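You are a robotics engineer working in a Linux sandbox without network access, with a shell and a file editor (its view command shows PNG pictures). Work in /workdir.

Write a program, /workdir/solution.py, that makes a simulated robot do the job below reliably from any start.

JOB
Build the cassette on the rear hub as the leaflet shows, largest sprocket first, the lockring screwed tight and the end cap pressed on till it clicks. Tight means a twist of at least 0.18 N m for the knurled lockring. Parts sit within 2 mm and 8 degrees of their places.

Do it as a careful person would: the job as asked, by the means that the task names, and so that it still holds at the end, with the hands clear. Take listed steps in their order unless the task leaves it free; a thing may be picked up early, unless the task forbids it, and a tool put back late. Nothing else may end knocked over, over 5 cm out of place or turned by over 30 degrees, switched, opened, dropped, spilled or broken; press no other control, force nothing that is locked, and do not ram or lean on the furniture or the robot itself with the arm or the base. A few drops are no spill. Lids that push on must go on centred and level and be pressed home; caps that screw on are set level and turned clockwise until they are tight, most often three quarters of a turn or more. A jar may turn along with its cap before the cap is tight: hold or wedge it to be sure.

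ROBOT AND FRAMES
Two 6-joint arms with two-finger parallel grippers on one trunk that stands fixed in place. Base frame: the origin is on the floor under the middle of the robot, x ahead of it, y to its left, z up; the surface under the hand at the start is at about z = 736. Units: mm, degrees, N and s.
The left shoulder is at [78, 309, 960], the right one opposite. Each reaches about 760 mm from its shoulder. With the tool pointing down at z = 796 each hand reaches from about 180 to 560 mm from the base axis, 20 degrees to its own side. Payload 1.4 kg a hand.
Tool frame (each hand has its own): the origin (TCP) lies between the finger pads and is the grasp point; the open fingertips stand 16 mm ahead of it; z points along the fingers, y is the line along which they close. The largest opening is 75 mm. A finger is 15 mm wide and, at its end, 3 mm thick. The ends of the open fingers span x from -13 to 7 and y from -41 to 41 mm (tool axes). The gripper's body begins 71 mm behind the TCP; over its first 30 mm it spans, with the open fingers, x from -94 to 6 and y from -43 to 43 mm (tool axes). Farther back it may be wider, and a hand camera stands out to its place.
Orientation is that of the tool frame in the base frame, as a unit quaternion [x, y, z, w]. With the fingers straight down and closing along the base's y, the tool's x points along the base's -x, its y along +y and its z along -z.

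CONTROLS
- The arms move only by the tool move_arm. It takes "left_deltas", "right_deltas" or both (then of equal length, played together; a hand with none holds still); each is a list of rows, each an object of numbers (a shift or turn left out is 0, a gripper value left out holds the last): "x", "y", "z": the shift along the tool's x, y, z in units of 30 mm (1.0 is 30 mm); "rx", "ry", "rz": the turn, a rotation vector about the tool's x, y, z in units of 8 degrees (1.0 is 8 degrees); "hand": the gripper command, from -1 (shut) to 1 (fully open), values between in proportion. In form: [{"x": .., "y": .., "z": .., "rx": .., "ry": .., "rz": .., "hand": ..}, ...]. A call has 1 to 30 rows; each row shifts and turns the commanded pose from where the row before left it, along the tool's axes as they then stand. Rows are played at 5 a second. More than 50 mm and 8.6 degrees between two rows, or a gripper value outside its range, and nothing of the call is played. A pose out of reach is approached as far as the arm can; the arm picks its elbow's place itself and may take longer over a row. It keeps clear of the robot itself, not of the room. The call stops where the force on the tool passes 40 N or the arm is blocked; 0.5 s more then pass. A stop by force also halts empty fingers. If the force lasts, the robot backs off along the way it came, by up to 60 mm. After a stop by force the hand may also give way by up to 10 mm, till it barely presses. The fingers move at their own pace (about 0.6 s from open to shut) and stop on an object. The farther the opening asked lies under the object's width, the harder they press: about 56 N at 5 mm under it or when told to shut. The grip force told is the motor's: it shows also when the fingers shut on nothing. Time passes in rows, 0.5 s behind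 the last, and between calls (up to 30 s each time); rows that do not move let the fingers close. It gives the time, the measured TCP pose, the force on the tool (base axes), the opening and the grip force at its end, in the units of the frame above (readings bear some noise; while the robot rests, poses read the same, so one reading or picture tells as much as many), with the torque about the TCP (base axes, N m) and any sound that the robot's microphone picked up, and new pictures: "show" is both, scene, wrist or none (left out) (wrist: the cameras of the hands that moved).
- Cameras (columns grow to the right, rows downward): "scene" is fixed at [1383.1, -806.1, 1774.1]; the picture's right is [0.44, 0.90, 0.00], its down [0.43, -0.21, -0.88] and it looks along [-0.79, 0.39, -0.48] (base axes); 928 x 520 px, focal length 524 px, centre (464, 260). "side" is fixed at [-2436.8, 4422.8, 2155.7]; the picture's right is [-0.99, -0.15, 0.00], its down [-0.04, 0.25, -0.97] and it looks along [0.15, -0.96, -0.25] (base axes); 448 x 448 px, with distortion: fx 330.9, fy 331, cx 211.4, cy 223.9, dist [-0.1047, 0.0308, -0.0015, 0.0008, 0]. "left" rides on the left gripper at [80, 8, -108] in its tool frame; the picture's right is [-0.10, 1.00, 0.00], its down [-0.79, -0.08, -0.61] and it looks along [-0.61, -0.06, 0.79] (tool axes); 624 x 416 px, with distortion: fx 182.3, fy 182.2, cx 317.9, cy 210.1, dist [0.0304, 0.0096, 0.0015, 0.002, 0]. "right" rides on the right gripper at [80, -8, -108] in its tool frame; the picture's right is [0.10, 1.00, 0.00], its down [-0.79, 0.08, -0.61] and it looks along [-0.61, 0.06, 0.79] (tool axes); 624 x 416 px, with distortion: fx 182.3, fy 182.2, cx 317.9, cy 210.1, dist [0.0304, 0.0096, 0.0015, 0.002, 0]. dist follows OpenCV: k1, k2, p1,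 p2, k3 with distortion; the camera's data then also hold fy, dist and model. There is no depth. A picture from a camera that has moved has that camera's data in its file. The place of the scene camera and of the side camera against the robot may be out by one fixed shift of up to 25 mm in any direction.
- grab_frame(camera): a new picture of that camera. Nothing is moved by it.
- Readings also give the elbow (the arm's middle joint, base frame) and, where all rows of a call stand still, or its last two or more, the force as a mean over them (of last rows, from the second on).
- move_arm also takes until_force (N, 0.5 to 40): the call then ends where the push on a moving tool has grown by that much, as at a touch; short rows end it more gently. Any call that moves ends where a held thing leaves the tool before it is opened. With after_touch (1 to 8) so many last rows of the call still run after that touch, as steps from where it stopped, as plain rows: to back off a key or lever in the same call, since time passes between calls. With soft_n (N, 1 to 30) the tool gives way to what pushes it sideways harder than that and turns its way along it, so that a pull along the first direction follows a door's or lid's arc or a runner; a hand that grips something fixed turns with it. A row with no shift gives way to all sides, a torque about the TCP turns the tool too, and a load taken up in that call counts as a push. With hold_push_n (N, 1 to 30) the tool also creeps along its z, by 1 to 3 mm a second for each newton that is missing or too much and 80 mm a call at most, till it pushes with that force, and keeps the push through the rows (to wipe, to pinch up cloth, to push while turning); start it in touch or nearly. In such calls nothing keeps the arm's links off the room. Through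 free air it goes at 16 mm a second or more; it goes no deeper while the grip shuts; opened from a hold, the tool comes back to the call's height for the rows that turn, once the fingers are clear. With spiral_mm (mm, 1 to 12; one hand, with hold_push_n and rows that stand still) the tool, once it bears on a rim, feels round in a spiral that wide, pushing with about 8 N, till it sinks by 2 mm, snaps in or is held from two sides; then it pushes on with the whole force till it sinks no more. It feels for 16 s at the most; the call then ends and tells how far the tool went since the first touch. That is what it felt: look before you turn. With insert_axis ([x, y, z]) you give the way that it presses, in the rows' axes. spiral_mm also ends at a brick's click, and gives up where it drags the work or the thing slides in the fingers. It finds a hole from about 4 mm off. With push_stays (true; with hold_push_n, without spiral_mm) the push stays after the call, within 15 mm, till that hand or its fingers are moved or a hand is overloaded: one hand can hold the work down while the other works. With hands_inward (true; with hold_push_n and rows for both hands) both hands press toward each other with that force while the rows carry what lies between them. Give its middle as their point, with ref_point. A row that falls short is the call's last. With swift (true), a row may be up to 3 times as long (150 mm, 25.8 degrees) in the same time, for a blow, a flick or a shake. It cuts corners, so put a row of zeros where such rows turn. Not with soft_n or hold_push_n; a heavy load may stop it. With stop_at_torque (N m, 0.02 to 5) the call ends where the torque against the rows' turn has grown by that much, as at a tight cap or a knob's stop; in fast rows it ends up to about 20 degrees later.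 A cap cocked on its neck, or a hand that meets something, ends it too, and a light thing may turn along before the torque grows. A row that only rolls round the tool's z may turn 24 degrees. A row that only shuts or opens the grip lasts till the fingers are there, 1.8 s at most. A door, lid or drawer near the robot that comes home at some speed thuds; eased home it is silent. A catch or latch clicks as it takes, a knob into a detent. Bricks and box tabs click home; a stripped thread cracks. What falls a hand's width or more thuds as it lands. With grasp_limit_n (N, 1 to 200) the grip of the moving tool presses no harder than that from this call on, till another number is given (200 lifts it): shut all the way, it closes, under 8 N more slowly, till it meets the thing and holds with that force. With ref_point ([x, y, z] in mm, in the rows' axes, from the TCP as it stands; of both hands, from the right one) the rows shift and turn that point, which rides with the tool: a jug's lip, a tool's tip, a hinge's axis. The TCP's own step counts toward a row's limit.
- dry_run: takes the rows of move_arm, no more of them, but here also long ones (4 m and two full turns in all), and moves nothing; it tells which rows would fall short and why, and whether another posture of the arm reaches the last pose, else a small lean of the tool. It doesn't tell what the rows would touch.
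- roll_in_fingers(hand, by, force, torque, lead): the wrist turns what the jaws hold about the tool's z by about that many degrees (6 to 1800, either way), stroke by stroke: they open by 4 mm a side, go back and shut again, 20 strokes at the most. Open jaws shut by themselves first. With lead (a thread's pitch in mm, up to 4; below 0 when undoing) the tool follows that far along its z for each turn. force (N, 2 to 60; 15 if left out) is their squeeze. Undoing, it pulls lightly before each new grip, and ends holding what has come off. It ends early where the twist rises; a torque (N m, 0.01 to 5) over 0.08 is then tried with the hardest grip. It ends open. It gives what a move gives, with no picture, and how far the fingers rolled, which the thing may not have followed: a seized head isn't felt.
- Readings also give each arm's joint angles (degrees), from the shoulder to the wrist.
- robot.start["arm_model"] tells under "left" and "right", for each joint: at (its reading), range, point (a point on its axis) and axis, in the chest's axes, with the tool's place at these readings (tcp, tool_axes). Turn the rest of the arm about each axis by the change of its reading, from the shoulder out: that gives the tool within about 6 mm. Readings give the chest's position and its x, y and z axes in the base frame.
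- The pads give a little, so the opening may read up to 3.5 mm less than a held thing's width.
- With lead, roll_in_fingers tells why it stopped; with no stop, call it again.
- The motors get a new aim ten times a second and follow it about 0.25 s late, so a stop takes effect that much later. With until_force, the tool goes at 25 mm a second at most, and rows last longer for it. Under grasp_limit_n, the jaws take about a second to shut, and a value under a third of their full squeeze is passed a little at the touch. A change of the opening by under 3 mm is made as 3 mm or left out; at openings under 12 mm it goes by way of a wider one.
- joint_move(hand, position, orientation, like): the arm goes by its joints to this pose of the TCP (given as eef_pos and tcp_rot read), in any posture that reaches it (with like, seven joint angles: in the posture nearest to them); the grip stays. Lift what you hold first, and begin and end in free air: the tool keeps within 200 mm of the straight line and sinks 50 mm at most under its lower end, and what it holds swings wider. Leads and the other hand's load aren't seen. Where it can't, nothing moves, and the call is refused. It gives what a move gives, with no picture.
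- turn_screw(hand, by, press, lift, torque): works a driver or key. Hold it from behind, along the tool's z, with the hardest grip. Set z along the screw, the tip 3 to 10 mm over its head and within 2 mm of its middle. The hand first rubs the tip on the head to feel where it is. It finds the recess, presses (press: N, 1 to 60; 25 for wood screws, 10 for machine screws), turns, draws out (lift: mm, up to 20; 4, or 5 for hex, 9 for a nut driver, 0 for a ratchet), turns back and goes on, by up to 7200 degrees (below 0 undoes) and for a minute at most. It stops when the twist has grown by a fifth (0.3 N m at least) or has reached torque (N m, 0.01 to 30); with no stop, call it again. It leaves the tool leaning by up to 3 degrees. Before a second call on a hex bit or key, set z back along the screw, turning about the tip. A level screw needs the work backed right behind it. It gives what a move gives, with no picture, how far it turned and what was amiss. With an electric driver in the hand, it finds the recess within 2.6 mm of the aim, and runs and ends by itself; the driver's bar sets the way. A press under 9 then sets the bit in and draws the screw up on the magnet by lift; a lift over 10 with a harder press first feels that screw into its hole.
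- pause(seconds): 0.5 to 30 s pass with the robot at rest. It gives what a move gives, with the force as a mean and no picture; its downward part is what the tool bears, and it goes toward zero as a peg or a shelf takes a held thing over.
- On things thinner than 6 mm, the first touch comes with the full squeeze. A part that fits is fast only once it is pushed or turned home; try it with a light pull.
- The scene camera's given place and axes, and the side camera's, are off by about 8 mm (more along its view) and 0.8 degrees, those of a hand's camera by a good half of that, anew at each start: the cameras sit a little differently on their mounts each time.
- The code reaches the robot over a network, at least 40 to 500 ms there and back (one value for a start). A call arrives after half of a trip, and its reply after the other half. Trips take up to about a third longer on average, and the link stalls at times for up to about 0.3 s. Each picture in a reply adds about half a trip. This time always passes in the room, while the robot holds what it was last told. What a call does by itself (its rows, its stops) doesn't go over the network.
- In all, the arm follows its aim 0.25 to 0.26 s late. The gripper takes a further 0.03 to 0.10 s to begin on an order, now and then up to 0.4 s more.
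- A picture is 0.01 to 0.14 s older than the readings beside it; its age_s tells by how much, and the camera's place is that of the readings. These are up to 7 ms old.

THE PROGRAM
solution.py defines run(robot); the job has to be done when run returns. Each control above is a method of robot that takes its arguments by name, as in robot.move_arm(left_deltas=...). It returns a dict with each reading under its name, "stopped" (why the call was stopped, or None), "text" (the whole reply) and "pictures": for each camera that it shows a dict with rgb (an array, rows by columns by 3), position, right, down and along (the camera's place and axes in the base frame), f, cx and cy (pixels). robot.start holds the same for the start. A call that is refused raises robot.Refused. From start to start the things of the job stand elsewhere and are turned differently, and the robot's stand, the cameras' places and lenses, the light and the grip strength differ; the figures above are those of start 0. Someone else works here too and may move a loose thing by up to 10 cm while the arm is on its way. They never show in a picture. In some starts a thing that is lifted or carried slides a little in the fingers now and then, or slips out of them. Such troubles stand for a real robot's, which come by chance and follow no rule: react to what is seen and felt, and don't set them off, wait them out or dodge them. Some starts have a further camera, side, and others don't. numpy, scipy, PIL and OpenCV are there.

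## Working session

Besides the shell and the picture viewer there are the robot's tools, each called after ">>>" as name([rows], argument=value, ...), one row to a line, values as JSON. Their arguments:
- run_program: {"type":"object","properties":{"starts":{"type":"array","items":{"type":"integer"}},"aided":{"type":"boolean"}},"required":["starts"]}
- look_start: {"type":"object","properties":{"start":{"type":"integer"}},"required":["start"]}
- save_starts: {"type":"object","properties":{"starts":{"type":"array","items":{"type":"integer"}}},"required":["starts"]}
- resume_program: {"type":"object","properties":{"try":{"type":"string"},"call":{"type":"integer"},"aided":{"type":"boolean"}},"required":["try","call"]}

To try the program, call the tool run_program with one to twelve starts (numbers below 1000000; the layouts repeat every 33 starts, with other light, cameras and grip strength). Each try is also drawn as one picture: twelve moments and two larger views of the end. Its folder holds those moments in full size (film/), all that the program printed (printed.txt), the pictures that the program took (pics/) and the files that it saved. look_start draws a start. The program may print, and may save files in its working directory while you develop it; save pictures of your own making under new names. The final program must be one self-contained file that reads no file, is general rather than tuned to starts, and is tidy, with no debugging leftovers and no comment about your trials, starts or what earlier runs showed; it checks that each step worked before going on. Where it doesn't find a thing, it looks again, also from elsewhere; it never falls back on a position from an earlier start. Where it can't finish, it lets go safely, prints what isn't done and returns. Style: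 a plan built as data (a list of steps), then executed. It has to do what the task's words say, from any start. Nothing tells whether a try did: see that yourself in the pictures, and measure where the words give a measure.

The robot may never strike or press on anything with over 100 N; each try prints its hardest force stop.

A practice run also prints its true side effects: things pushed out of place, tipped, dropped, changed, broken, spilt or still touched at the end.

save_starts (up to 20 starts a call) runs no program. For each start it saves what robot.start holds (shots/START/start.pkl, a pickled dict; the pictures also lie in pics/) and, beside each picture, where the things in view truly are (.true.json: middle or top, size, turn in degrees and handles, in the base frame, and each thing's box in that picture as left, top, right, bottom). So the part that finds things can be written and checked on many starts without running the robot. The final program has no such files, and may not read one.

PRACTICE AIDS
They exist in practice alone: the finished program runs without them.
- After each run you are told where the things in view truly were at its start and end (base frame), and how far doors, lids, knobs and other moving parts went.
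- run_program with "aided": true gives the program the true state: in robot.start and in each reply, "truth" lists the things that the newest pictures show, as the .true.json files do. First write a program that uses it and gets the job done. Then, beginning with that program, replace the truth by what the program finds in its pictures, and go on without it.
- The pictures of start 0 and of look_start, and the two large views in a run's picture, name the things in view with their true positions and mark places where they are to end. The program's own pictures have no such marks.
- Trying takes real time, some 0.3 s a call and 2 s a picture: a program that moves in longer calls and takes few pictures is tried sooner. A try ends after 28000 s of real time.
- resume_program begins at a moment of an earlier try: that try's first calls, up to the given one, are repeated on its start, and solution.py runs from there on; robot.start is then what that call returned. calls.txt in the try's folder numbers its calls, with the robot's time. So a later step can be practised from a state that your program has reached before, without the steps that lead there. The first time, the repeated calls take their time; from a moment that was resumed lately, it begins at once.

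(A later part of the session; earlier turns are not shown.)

View /workdir/v/a.png

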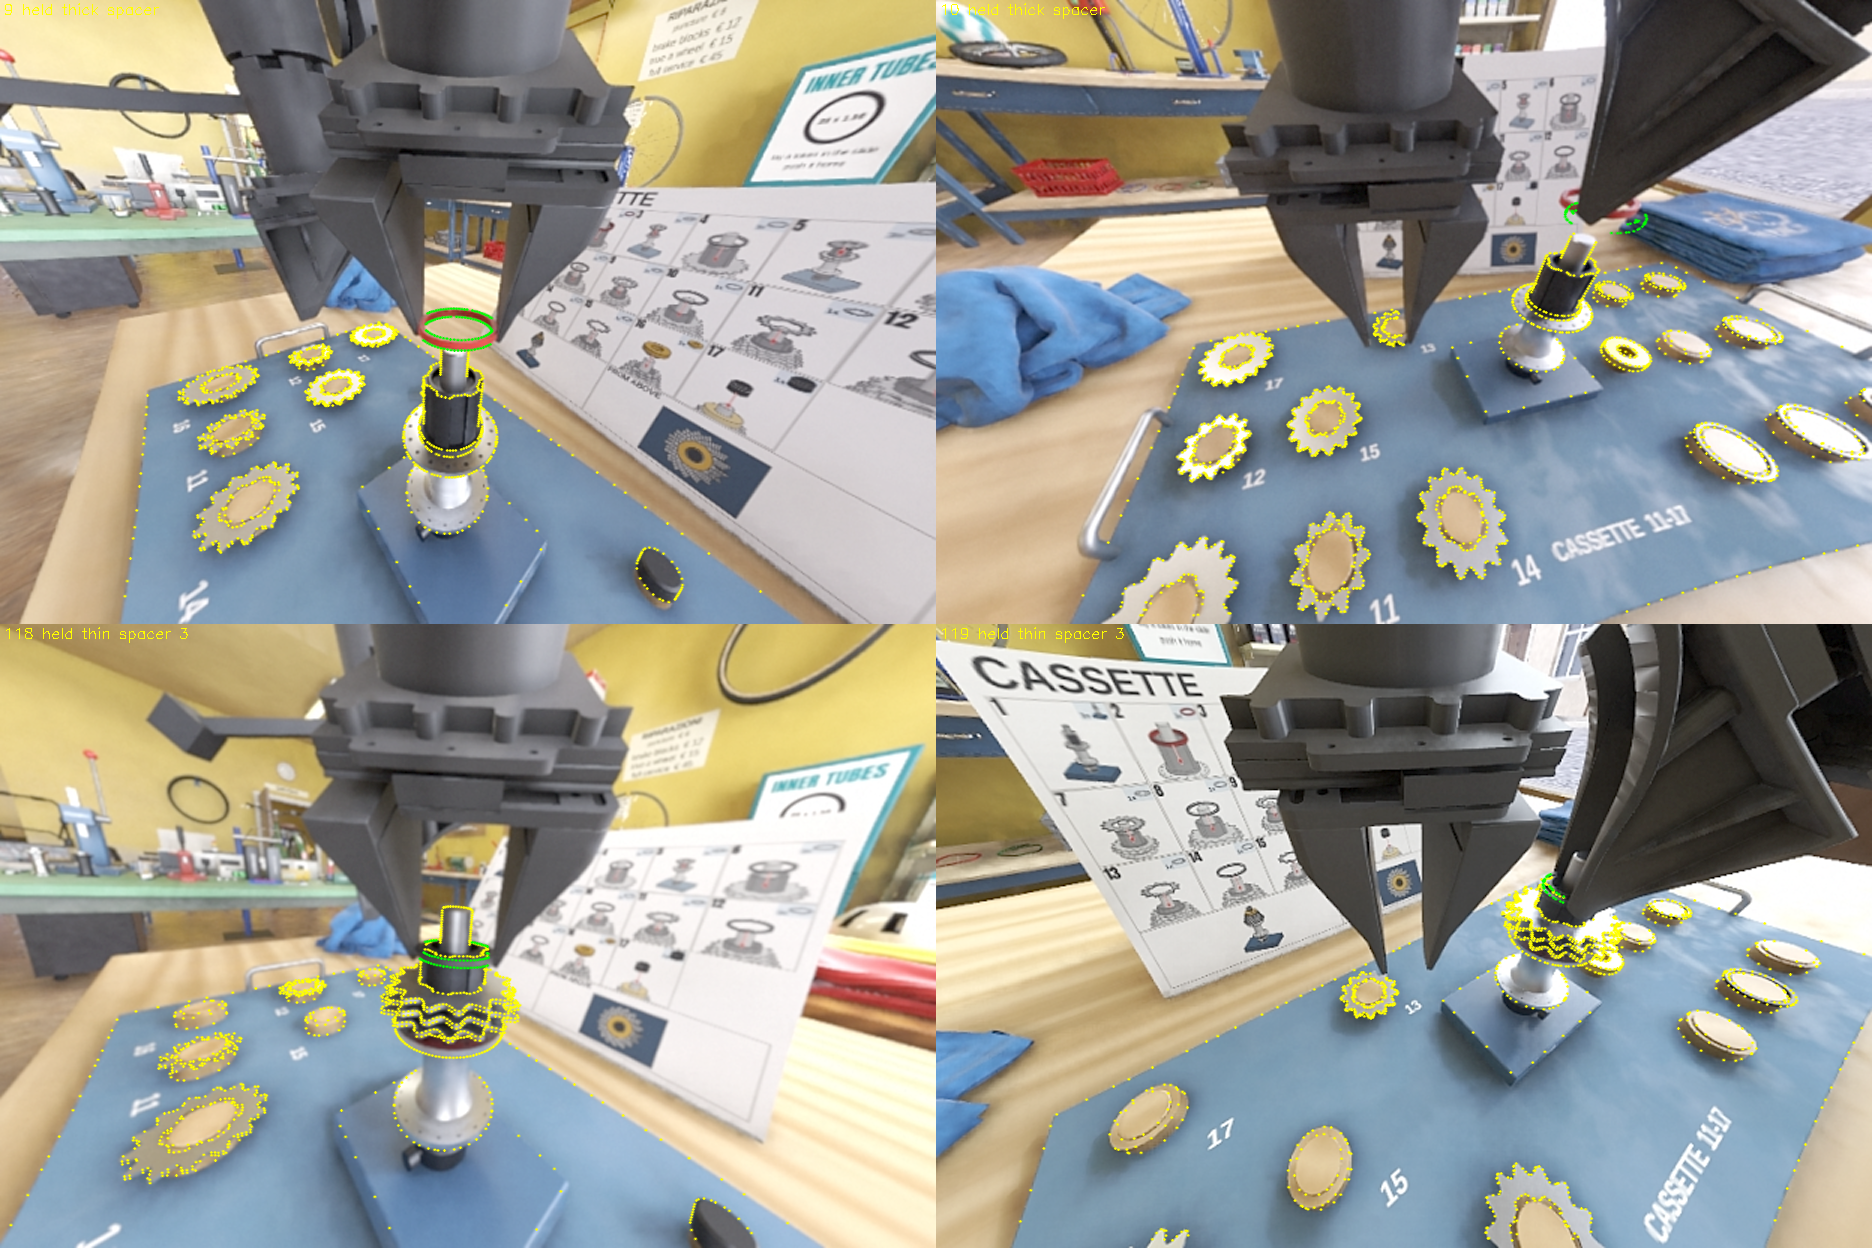

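```bash
cd /workdir && cat src/p1.py src/p2.py
```

```text
"""Build the cassette on the rear hub, as the leaflet shows.

Everything is planned in the board frame: its origin lies on the hub's axis on
top of the parts board, x points away from the robot and z up (mm, degrees).
The hand cameras tell where the hands and the parts truly are, by fitting edge
models to their pictures.  While one hand works at the hub, the other watches.
"""
import itertools
from collections import namedtuple

import cv2
import numpy as np
from scipy import ndimage
from scipy.optimize import least_squares
from scipy.spatial.transform import Rotation

Step = namedtuple("Step", "action part")

PLAN = [
    Step("stack", "thick spacer"),
    Step("stack", "sprocket 17"),
    Step("stack", "thin spacer 1"),
    Step("stack", "sprocket 16"),
    Step("stack", "thin spacer 2"),
    Step("stack", "sprocket 15"),
    Step("stack", "thin spacer 3"),
    Step("stack", "sprocket 14"),
    Step("stack", "thin spacer 4"),
    Step("stack", "sprocket 13"),
    Step("stack", "thin spacer 5"),
    Step("stack", "sprocket 12"),
    Step("stack", "thin spacer 6"),
    Step("stack", "sprocket 11"),
    Step("screw_on", "lockring"),
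    Step("press_on", "end cap"),
]


class Failed(Exception):
    """Something did not work; the step may be tried again."""


# ------------------------------------------------------------------ geometry

UP = np.array([0.0, 0.0, 1.0])


def turn(vector):
    return Rotation.from_rotvec(np.radians(np.asarray(vector, float))).as_matrix()


def unit(v):
    return v / (np.linalg.norm(v, axis=-1, keepdims=True) + 1e-12)


def wrap(angle, period=360.0):
    return (angle + period / 2) % period - period / 2


def bearing(v):
    return np.degrees(np.arctan2(v[1], v[0]))


def polar(radius, angle, z=0.0):
    a = np.radians(angle)
    return np.stack(np.broadcast_arrays(radius * np.cos(a), radius * np.sin(a), z), -1)


def pointing(heading, tilt):
    """Tool axes for fingers that lean by tilt from straight down toward heading."""
    return turn([0, 0, heading]) @ turn([0, 180 - tilt, 0])


class Pose:
    def __init__(self, p=(0, 0, 0), R=np.eye(3)):
        self.p, self.R = np.array(p, float), R

    def __matmul__(self, other):
        return Pose(self(other.p), self.R @ other.R)

    def __call__(self, points):
        return np.asarray(points) @ self.R.T + self.p

    def __sub__(self, other):
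        """The shift and rotation vector that lead from the other pose to this one."""
        rotation = Rotation.from_matrix(self.R @ other.R.T).as_rotvec()
        return np.r_[self.p - other.p, np.degrees(rotation)]

    def __add__(self, twist):
        return Pose(self.p + twist[:3], turn(twist[3:]) @ self.R)

    def inverse(self):
        return Pose(-self.R.T @ self.p, self.R.T)

    def raised(self, height):
        return Pose(self.p + height * UP, self.R)

    @property
    def yaw(self):
        return bearing((self.R[0, 0] + self.R[1, 1], self.R[1, 0] - self.R[0, 1]))

    @property
    def lean(self):
        return np.degrees(np.arccos(min(1.0, abs(self.R[2, 2]))))


# ------------------------------------------------------- shapes of the things

class Shape:
    """A thing's edges, and the solid rings with which it hides other edges."""

    def __init__(self):
        self.rows, self.walls, self.solids = np.zeros((0, 16)), [], []

    def edge(self, path, side, face, rounding=0.0, weight=1.0):
        """Add the edge along a fine path, between a side wall and a top or bottom face."""
        steps = np.diff(path, axis=0)
        along, ones = unit(steps), np.ones((len(steps), 1))
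        rank = (len(self.rows) + np.arange(len(steps))) * 0.618034 % 1
        self.rows = np.r_[self.rows, np.c_[
            path[:-1] + steps / 2, along, side * np.cross(along, UP), ones * face * UP,
            ones * rounding, ones * weight, np.linalg.norm(steps, axis=1), rank]]
        return self

    def outline(self, corners, spacing, side=1, face=1, **style):
        for a, b in zip(corners, np.roll(corners, -1, axis=0)):
            count = max(1, round(np.linalg.norm(b - a) / spacing))
            self.edge(np.linspace(a, b, count + 1), side, face, **style)
        return self

    def ring(self, inner, outer, low, high, rounding=0.0, weight=1.0, faces=(1, -1)):
        for (radius, side), face in itertools.product(((outer, 1), (inner, -1)), faces):
            if radius:
                path = polar(radius, np.linspace(0, 360, int(4 * radius)), high if face > 0 else low)
                self.edge(path, side, face, rounding, weight)
        if high - low >= 3:
            self.walls.append((outer, low + 1.5, high - 1.5, weight))
        self.solids.append((inner, outer, low, high))
        return self

    def edges(self, eye, focal):
        """Points, directions and weights of the edges that face the eye, a few pixels apart."""
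        pixels = focal * self.rows[:, 14] / np.linalg.norm(eye - self.rows[:, :3], axis=1)
        rows = self.rows[self.rows[:, 15] < pixels * self.rows[:, 13] / 2]
        point, along, side, face, rounding = np.split(rows[:, :13], [3, 6, 9, 12], axis=1)
        a, b = ((unit(eye - point) * n).sum(1, keepdims=True) for n in (side, face))
        crease = (a > 0) & (b > 0)
        normal = unit(np.where(crease, side + face, abs(b) * side + abs(a) * face))
        weight = np.where(crease, np.where(rounding > 0.5, 0, 0.6), 1)
        found = np.c_[point + rounding * (normal - side - face), along, weight]
        found = [found[((np.maximum(a, b) > 0) & (weight > 0))[:, 0]]]
        for radius, low, high, density in self.walls:
            pixels = focal * (high - low) * np.hypot(*eye[:2]) / ((eye - high * UP) ** 2).sum()
            count = round(density * (4 + pixels / 2))
            graze = np.degrees(np.arccos(min(1.0, radius / np.hypot(*eye[:2]))))
            for angle in (bearing(eye) - graze, bearing(eye) + graze):
                found.append(np.c_[polar(radius, angle, np.linspace(low, high, count)),
                                   np.tile([0, 0, 1, 1], (count, 1))])
        return np.concatenate(found)

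    def hides(self, eye, points):
        ray = points - eye
        rise = np.where(abs(ray[:, 2]) < 1e-6, 1e-6, ray[:, 2])
        nearest = -(ray[:, :2] @ eye[:2]) / (ray[:, :2] ** 2).sum(1)
        last = 1 - 1.5 / np.linalg.norm(ray, axis=1)
        hidden = np.zeros(len(points), bool)
        for inner, outer, low, high in self.solids:
            a, b = (low + 0.25 - eye[2]) / rise, (high - 0.25 - eye[2]) / rise
            enter, leave = np.maximum(np.minimum(a, b), 0), np.minimum(np.maximum(a, b), last)
            t = np.array([np.clip(nearest, enter, leave), enter, leave])
            r = np.hypot(eye[0] + ray[:, 0] * t, eye[1] + ray[:, 1] * t)
            hidden |= (enter < leave) & (r[0] < outer - 0.25) & (r.max(0) > inner + 0.25)
        return hidden


class Thing:
    def __init__(self, shape, pose):
        self.shape, self.pose = shape, pose


class Part(Thing):
    """A loose part.  Its origin lies on its axis, in the face on which it rests."""

    def __init__(self, name, shape, post, radius, height, teeth=0):
        super().__init__(shape, Pose(post))
        self.name, self.post, self.radius, self.height, self.teeth = name, post, radius, height, teeth


BOARD = np.array([[-159.5, -349, 0], [139, -349, 0], [139, 349, 0], [-159.5, 349, 0]])
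STAND = np.array([[-41.3, -59, 19.75], [41.3, -59, 19.75], [41.3, 59, 19.75], [-41.3, 59, 19.75]])
POST_TOP, SHOULDER, FREEHUB_TOP, AXLE_TOP = 12.0, 108.0, 143.0, 162.5
RIB_YAW, RIB_PITCH = 30.0, 60.0
SPROCKET_POSTS = {17: (92, 290), 16: (-100, 290), 15: (-4, 200), 14: (-100, 110),
                  13: (92, 110), 12: (-4, 290), 11: (-100, 200)}
THIN_POSTS = [(-105, -115), (-105, -275), (85, -275), (85, -195), (-10, -275), (-105, -195)]
THICK_POST, LOCKRING_POST, CAP_POST = (-10, -195), (-10, -115), (85, -115)


def splined(core, rib, half_width, yaw, z):
    """Corners of the outline of six ribs or notches."""
    angles = [-half_width, 0, half_width, half_width, RIB_PITCH / 2, RIB_PITCH - half_width]
    angles = (yaw + RIB_PITCH * np.arange(6)[:, None] + angles).ravel()
    return polar(np.tile([rib] * 3 + [core] * 3, 6) + 0.1, angles, z)


def sprocket(teeth):
    tip, height, half = 12.7 / (2 * np.sin(np.pi / teeth)) + 1.88, 1.85, np.pi / teeth
    flank = half - 2.9 / (tip - 3.5)
    angles = np.degrees(2 * half * np.arange(teeth)[:, None]
                        + [-flank, -1.3 / tip, 1.3 / tip, flank, half]).ravel()
    radii = tip - np.tile([3.5, 0, 0, 3.5, 5.6], teeth)
    shape = Shape()
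    for face, z in ((1, height), (-1, 0)):
        shape.outline(polar(radii, angles, z), 2.2, 1, face)
        shape.outline(splined(15.5, 17.5, 16.7, 0, z), 2.2, -1, face)
    shape.solids.append((16.0, tip - 3.5, 0, height))
    return Part(f"sprocket {teeth}", shape, (*SPROCKET_POSTS[teeth], POST_TOP), tip, height, teeth)


def spacer(name, post, height):
    return Part(name, Shape().ring(17.6, 20.5, 0, height, 1.0), (*post, POST_TOP), 20.5, height)


def make_parts():
    parts = [sprocket(teeth) for teeth in SPROCKET_POSTS]
    parts += [spacer(f"thin spacer {i + 1}", post, 3.0) for i, post in enumerate(THIN_POSTS)]
    parts += [spacer("thick spacer", THICK_POST, 4.5),
              Part("lockring", Shape().ring(8.3, 19.5, 0, 8, 0.3), (*LOCKRING_POST, 13), 19.5, 8),
              Part("end cap", Shape().ring(0, 10.4, 0, 13, 1.0), (*CAP_POST, 8), 10.4, 13)]
    return {part.name: part for part in parts}


def make_fixtures():
    """The board with the hub on its stand, and the posts of the flat parts."""
    hub = Shape().outline(BOARD, 3, weight=0.25).outline(STAND, 3, weight=0.15)
    hub.ring(0, 7.5, FREEHUB_TOP, AXLE_TOP, 0.9, faces=(1,))
    hub.ring(12.8, 15, SHOULDER, FREEHUB_TOP, faces=()).walls.pop()
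    hub.outline(splined(15, 17.05, 15, RIB_YAW, FREEHUB_TOP - 0.5), 2)
    hub.walls.append((16.95, SHOULDER + 1, FREEHUB_TOP - 2, 1))
    hub.ring(0, 19.5, 103, SHOULDER).ring(0, 29, 99.5, 103, 0.6).ring(0, 28, 48.5, 52, 0.6, 0.5)
    hub.solids += [(0, 16.3, SHOULDER, FREEHUB_TOP - 1), (0, 16, 20, 100), (0, 55, 0, 19)]
    things = [Thing(hub, Pose())]
    for places, boss in ((SPROCKET_POSTS.values(), 14.5), (THIN_POSTS + [THICK_POST], 15.9)):
        post = Shape().ring(0, 19, 0, POST_TOP, 0.3, 0.4)
        post.ring(0, boss, POST_TOP, 14.3, 0.3, 0.4, faces=(1,))
        things += [Thing(post, Pose((*place, 0))) for place in places]
    return things


# A finger in the tool frame, y counted outward from its pad: its outline, and its hull.
FINGER_OUTLINE = np.array([
    [7.1, 22.7, -49.1], [7.1, 16.4, -34], [7.1, 7.5, -12.9], [6.9, 5.5, -1.1], [7, 2.6, 14.2],
    [6.4, 0.3, 14.7], [-4, 0.1, 14.5], [-16.5, 0.1, 0.9], [-25.6, 0.7, -9.4], [-41.9, 1.8, -27.3]])
FINGER_HULL = np.array([[7, 0, 15], [7, 3, 15], [-4, 0, 15], [-4, 3, 15], [7, 23, -49],
                        [7, 0, -75], [7, 23, -75], [-85, 0, -75], [-85, 15, -75]])
GRIPPER_BODY = np.array(list(itertools.product((-94, 6), (-45, 45), (-71, -101))))
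FINGERTIP = np.array([7, 0, 15.5])


def both_fingers(points, gap):
    return [(points + [0, gap / 2, 0]) * [1, side, 1] for side in (1, -1)]


def finger_edges(gap):
    found = []
    for outline in both_fingers(FINGER_OUTLINE, gap):
        for a, b in zip(outline, outline[1:]):
            count = max(2, round(np.linalg.norm(b - a) / 2.2))
            found += [np.r_[a + (b - a) * (i + 0.5) / count, unit(b - a), 1] for i in range(count)]
    return np.array(found)
```

```bash
cd /workdir && cat src/p3.py
```

```text
# -------------------------------------------------------------------- vision

DIRECTIONS = 8
Fit = namedtuple("Fit", "pose support")


def sample(image, pixels, method=cv2.INTER_CUBIC):
    return cv2.remap(image, pixels.astype(np.float32), None, method, borderMode=cv2.BORDER_REPLICATE)


class View:
    """A picture and the pose of the camera that took it."""

    def __init__(self, picture, camera):
        self.rgb, self.camera, self.lens = picture["rgb"], camera, picture["dist"]
        self.focal = np.array([picture["f"], picture["fy"]])
        self.centre = np.array([picture["cx"] - 0.45, picture["cy"] - 0.9])
        self.size = np.array(self.rgb.shape[1::-1])
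        self.covered = np.pad(np.zeros(self.size[::-1] - 10, np.uint8), 5, constant_values=1)
        opponent = np.float32([[0.33, 0.33, 0.33], [0.8, 0, -0.8], [-0.45, 0.9, -0.45]])
        smooth = cv2.GaussianBlur(self.rgb.astype(np.float32), (0, 0), 0.6)
        self.image = cv2.transform(22 * np.sqrt(smooth + 20), opponent)
        self.maps = self.edge_maps()

    def edge_maps(self):
        """How much of an edge lies near each pixel, by direction: a wide and a narrow map."""
        gx, gy = (cv2.Sobel(self.image, -1, *order, scale=1 / 8) for order in ((1, 0), (0, 1)))
        xx, xy, yy = (cv2.transform(m, np.ones((1, 3))) for m in (gx * gx, gx * gy, gy * gy))
        total = xx + yy + 1e-6
        size = np.sqrt(total)
        self.grain = float(np.percentile(size[::4, ::4], 30))
        strength = np.clip((size - 1.5 * self.grain) / 7, 0, 1) * total / cv2.dilate(total, None)
        wide, narrow = [], []
        for angle in np.arange(DIRECTIONS) * np.pi / DIRECTIONS:
            c, s = float(np.cos(angle)), float(np.sin(angle))
            share = (c * c * xx + 2 * c * s * xy + s * s * yy) / total
            edge = strength * np.square(np.square(share))
            wide.append(cv2.GaussianBlur(cv2.dilate(edge, None), (0, 0), 1.6))
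            narrow.append(cv2.GaussianBlur(edge, (0, 0), 0.6))
        return np.array(wide), np.array(narrow)

    def project(self, points):
        q = (points - self.camera.p) @ self.camera.R
        x, y = (np.clip(q[..., i] / np.maximum(q[..., 2], 1e-3), -3, 3) for i in (0, 1))
        k1, k2, p1, p2, k3 = self.lens
        r = np.minimum(x * x + y * y, 5)
        gain = 1 + r * (k1 + r * (k2 + r * k3))
        return np.stack([x * gain + 2 * p1 * x * y + p2 * (r + 2 * x * x),
                         y * gain + 2 * p2 * x * y + p1 * (r + 2 * y * y)], -1) * self.focal + self.centre

    def index(self, pixels):
        column, row = (np.clip(pixels[..., i] + 0.5, 0, self.size[i] - 1).astype(int) for i in (0, 1))
        return row, column

    def cover(self, hand, gap):
        """Leave out the part of the picture that a gripper fills."""
        for hull in both_fingers(FINGER_HULL, gap) + [GRIPPER_BODY]:
            corners = cv2.convexHull(np.round(self.project(hand(hull))).astype(np.int32))
            cv2.fillConvexPoly(self.covered, corners, 1)
            cv2.polylines(self.covered, [corners], True, 1, 3)

    def shows(self, points):
        return self.covered[self.index(self.project(points))] == 0

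    def visible_edges(self, things, scene):
        """The edges of these things, in the board frame, that nothing in the scene hides."""
        found = []
        for thing in things:
            edges = thing.shape.edges(thing.pose.inverse()(self.camera.p), self.focal[0])
            found.append(moved(edges, thing.pose))
        found = np.concatenate(found)
        found = found[self.shows(found[:, :3])]
        for thing in scene:
            local = thing.pose.inverse()
            found = found[~thing.shape.hides(local(self.camera.p), local(found[:, :3]))]
        return found

    def edges_across(self, pixels, normals, reach=4):
        """Offsets and weights of the three strongest edges along each normal."""
        steps = np.arange(-reach - 1, reach + 1.1, 0.5)
        line = pixels[:, None] + normals[:, None] * steps[:, None]
        along = (normals[:, ::-1] * [1, -1])[:, None]
        profile = sum(sample(self.image, line + k * along) for k in (-0.8, 0, 0.8)) / 3
        slope = np.linalg.norm(profile[:, 2:] - profile[:, :-2], axis=2)
        before, peak, after = slope[:, :-2], slope[:, 1:-1], slope[:, 2:]
        offsets = steps[2:-2] + 0.25 * (before - after) / np.minimum(before - 2 * peak + after, -1e-3)
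        peak = np.where((peak > before) & (peak >= after), peak, 0)
        best = np.argsort(-peak, axis=1)[:, :3]
        peak, offsets = np.take_along_axis(peak, best, 1), np.take_along_axis(offsets, best, 1)
        return offsets, np.clip((peak - 2 * self.grain) / 6, 0, 1) * peak / (peak[:, :1] + 1e-6)


def moved(edges, pose):
    return np.c_[pose(edges[:, :3]), edges[:, 3:6] @ pose.R.T, edges[:, 6]]


def spread(shift, angle):
    """Columns of twists, each one standard deviation of what a pose may be off by."""
    return np.diag(np.r_[np.broadcast_to(shift, 3), np.broadcast_to(angle, 3)].astype(float))


class Overlay:
    """Model edges laid over a view, and how they move as the model's pose does."""

    def __init__(self, view, edges, pose, doubt):
        points, along = pose(edges[:, :3]), edges[:, 3:6] @ pose.R.T
        self.view, self.weights, self.pixels = view, edges[:, 6], view.project(points)
        self.normals = unit(view.project(points + 0.1 * along) - self.pixels)[:, ::-1] * [1, -1]
        shifts = doubt.T[:, None, :3] + np.cross(np.radians(doubt.T[:, None, 3:]), points - pose.p)
        self.flow = (view.project(points + 0.01 * shifts) - self.pixels) / 0.01
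        self.bins = np.round(bearing(self.normals.T) * DIRECTIONS / 180).astype(int) % DIRECTIONS

    def scores(self, guesses, level):
        some = slice(None, None, 1 + len(self.pixels) // 400)
        pixels = self.pixels[some] + np.tensordot(guesses, self.flow[:, some], 1)
        found = self.view.maps[level][(self.bins[some], *self.view.index(pixels))]
        return found @ self.weights[some] / self.weights[some].sum()


def search(sights, pose, doubt):
    """The best pose within the doubt, to about a pixel.  Sights pair views with model edges."""
    random = np.random.default_rng(0)
    overlays = [Overlay(view, edges, pose, doubt) for view, edges in sights]
    best = np.zeros((1, doubt.shape[1]))
    for level, scatter, count in ((0, 1.2, 1500), (0, 0.5, 700), (0, 0.25, 500), (1, 0.15, 500), (1, 0.07, 300)):
        guesses = best[random.integers(len(best), size=count)]
        guesses = np.r_[best, guesses + scatter * random.normal(size=guesses.shape)]
        score = np.mean([overlay.scores(guesses, level) for overlay in overlays], axis=0)
        best = guesses[np.argsort(0.003 * (guesses ** 2).sum(1) - score)[:25]]
    return pose + doubt @ best[0]


def refine(sights, pose, doubt):
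    """Draw the model's edges onto the nearest ones in the views, to a fraction of a pixel."""
    overlays = [Overlay(view, edges, pose, doubt) for view, edges in sights]
    found = [overlay.view.edges_across(overlay.pixels, overlay.normals) for overlay in overlays]
    offsets, strengths = (np.concatenate(column) for column in zip(*found))
    slopes = np.concatenate([(overlay.flow * overlay.normals).sum(2).T for overlay in overlays])
    weights = np.concatenate([overlay.weights for overlay in overlays])
    change = np.zeros(doubt.shape[1])
    for width in (1.3, 1.1, 0.9, 0.8, 0.7, 0.6, 0.6, 0.6, 0.6):
        match = strengths * np.exp(-0.5 * ((offsets - (slopes @ change)[:, None]) / width) ** 2)
        match *= weights[:, None] / (match.sum(1, keepdims=True) + 0.2)
        change = np.linalg.solve(slopes.T * match.sum(1) @ slopes + 0.5 * np.eye(len(change)),
                                 slopes.T @ (match * offsets).sum(1))
    return Fit(pose + doubt @ change, match.sum() / weights.sum())


def fit(sights_at, pose, doubt):
    """Search and refine a pose; sights_at gives the sights to be expected of a pose."""
    result = Fit(pose, 0.0)
    for stage in range(3):
        sights = [(view, edges) for view, edges in sights_at(result.pose) if len(edges) >= 8]
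        if not sights:
            return Fit(pose, 0.0)
        result = refine(sights, result.pose, doubt) if stage else Fit(search(sights, pose, doubt), 0.0)
    return result


def fit_part(views, part, pose, doubt, scene):
    def sights_at(pose):
        ghost = Thing(part.shape, pose)
        hiding = [thing for thing in scene if thing is not part] + [ghost]
        return [(view, moved(view.visible_edges([ghost], hiding), pose.inverse())) for view in views]
    return fit(sights_at, pose, doubt)


def fit_camera(view, scene, pivot, doubt, unsure=None):
    """Correct a view's camera by the scene it shows; the doubt is that of a pose at the pivot."""
    origin, known = Pose(pivot), [thing for thing in scene if thing is not unsure]
    sights = [(view, moved(view.visible_edges(known, scene), origin.inverse()))]
    found = fit(lambda pose: sights, origin, doubt)
    return Fit(origin @ found.pose.inverse() @ view.camera, found.support)


def fit_mount(shots, nominal):
    """Where a camera truly sits on its gripper, from pictures of the fingers with their gaps."""
    origin = Pose(nominal.p)
    sights = [(View(picture, nominal), moved(finger_edges(gap), origin.inverse())) for picture, gap in shots]
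    found = fit(lambda pose: sights, search(sights, origin, spread(5, 0)), spread(1.5, 0.15))
    return Fit(origin @ found.pose.inverse() @ nominal, found.support)


def find_board(view, posts, height):
    """Rough camera poses in the board frame, from a view whose camera is given in the base frame.

    The wooden posts show as warm spots on the blue board, and their pattern is matched.
    """
    cell, corner = 3.0, np.array([120, -600, height])
    grid = corner + cell * np.stack(np.meshgrid(np.arange(230), np.arange(400), 0, indexing="ij"), -1)[:, :, 0]
    pixels = view.project(grid)
    colour = np.log(cv2.GaussianBlur(view.rgb.astype(np.float32), (0, 0), 0.7) + 12)
    warmth = sample(np.clip(colour[..., 0] - colour[..., 2], -0.6, 0.3), pixels)
    contrast = ndimage.gaussian_filter(warmth, 10 / cell) - ndimage.gaussian_filter(warmth, 30 / cell)
    spots = (contrast == ndimage.maximum_filter(contrast, 15)) & (contrast > 0.07) & view.shows(grid)
    if spots.sum() < 6:
        return []
    distance, nearest = ndimage.distance_transform_edt(~spots, cell, return_indices=True)
    closeness = np.pad(np.exp(-(distance / 16) ** 2), 130)
    matches = []
    for yaw, scale in itertools.product(range(-30, 31, 3), (0.92, 0.96, 1, 1.04, 1.08)):
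        cells = np.round(scale * posts @ turn([0, 0, yaw]).T / cell).astype(int)[:, :2]
        score = sum(closeness[i:i + spots.shape[0], j:j + spots.shape[1]] for i, j in cells + 130)
        at = np.unravel_index(score.argmax(), score.shape)
        matches.append((score[at], yaw, at, cells))
    given, cameras = view.camera, []
    for _, yaw, at, cells in sorted(matches, key=lambda match: -match[0])[:4]:
        rows, columns = np.clip(cells + at, 0, np.array(spots.shape) - 1).T
        near = distance[rows, columns] < 20
        seen = pixels[tuple(nearest[:, rows, columns])][near]
        start = Pose(grid[at] - posts[0, 2] * UP, turn([0, 0, yaw])).inverse() @ given

        def misfit(twist):
            view.camera = start + twist
            return np.r_[(view.project(posts[near]) - seen).ravel(), twist[:3] / 40, twist[3:] / 5]
        cameras.append(start + least_squares(misfit, np.zeros(6), loss="soft_l1").x)
    view.camera = given
    return cameras
```

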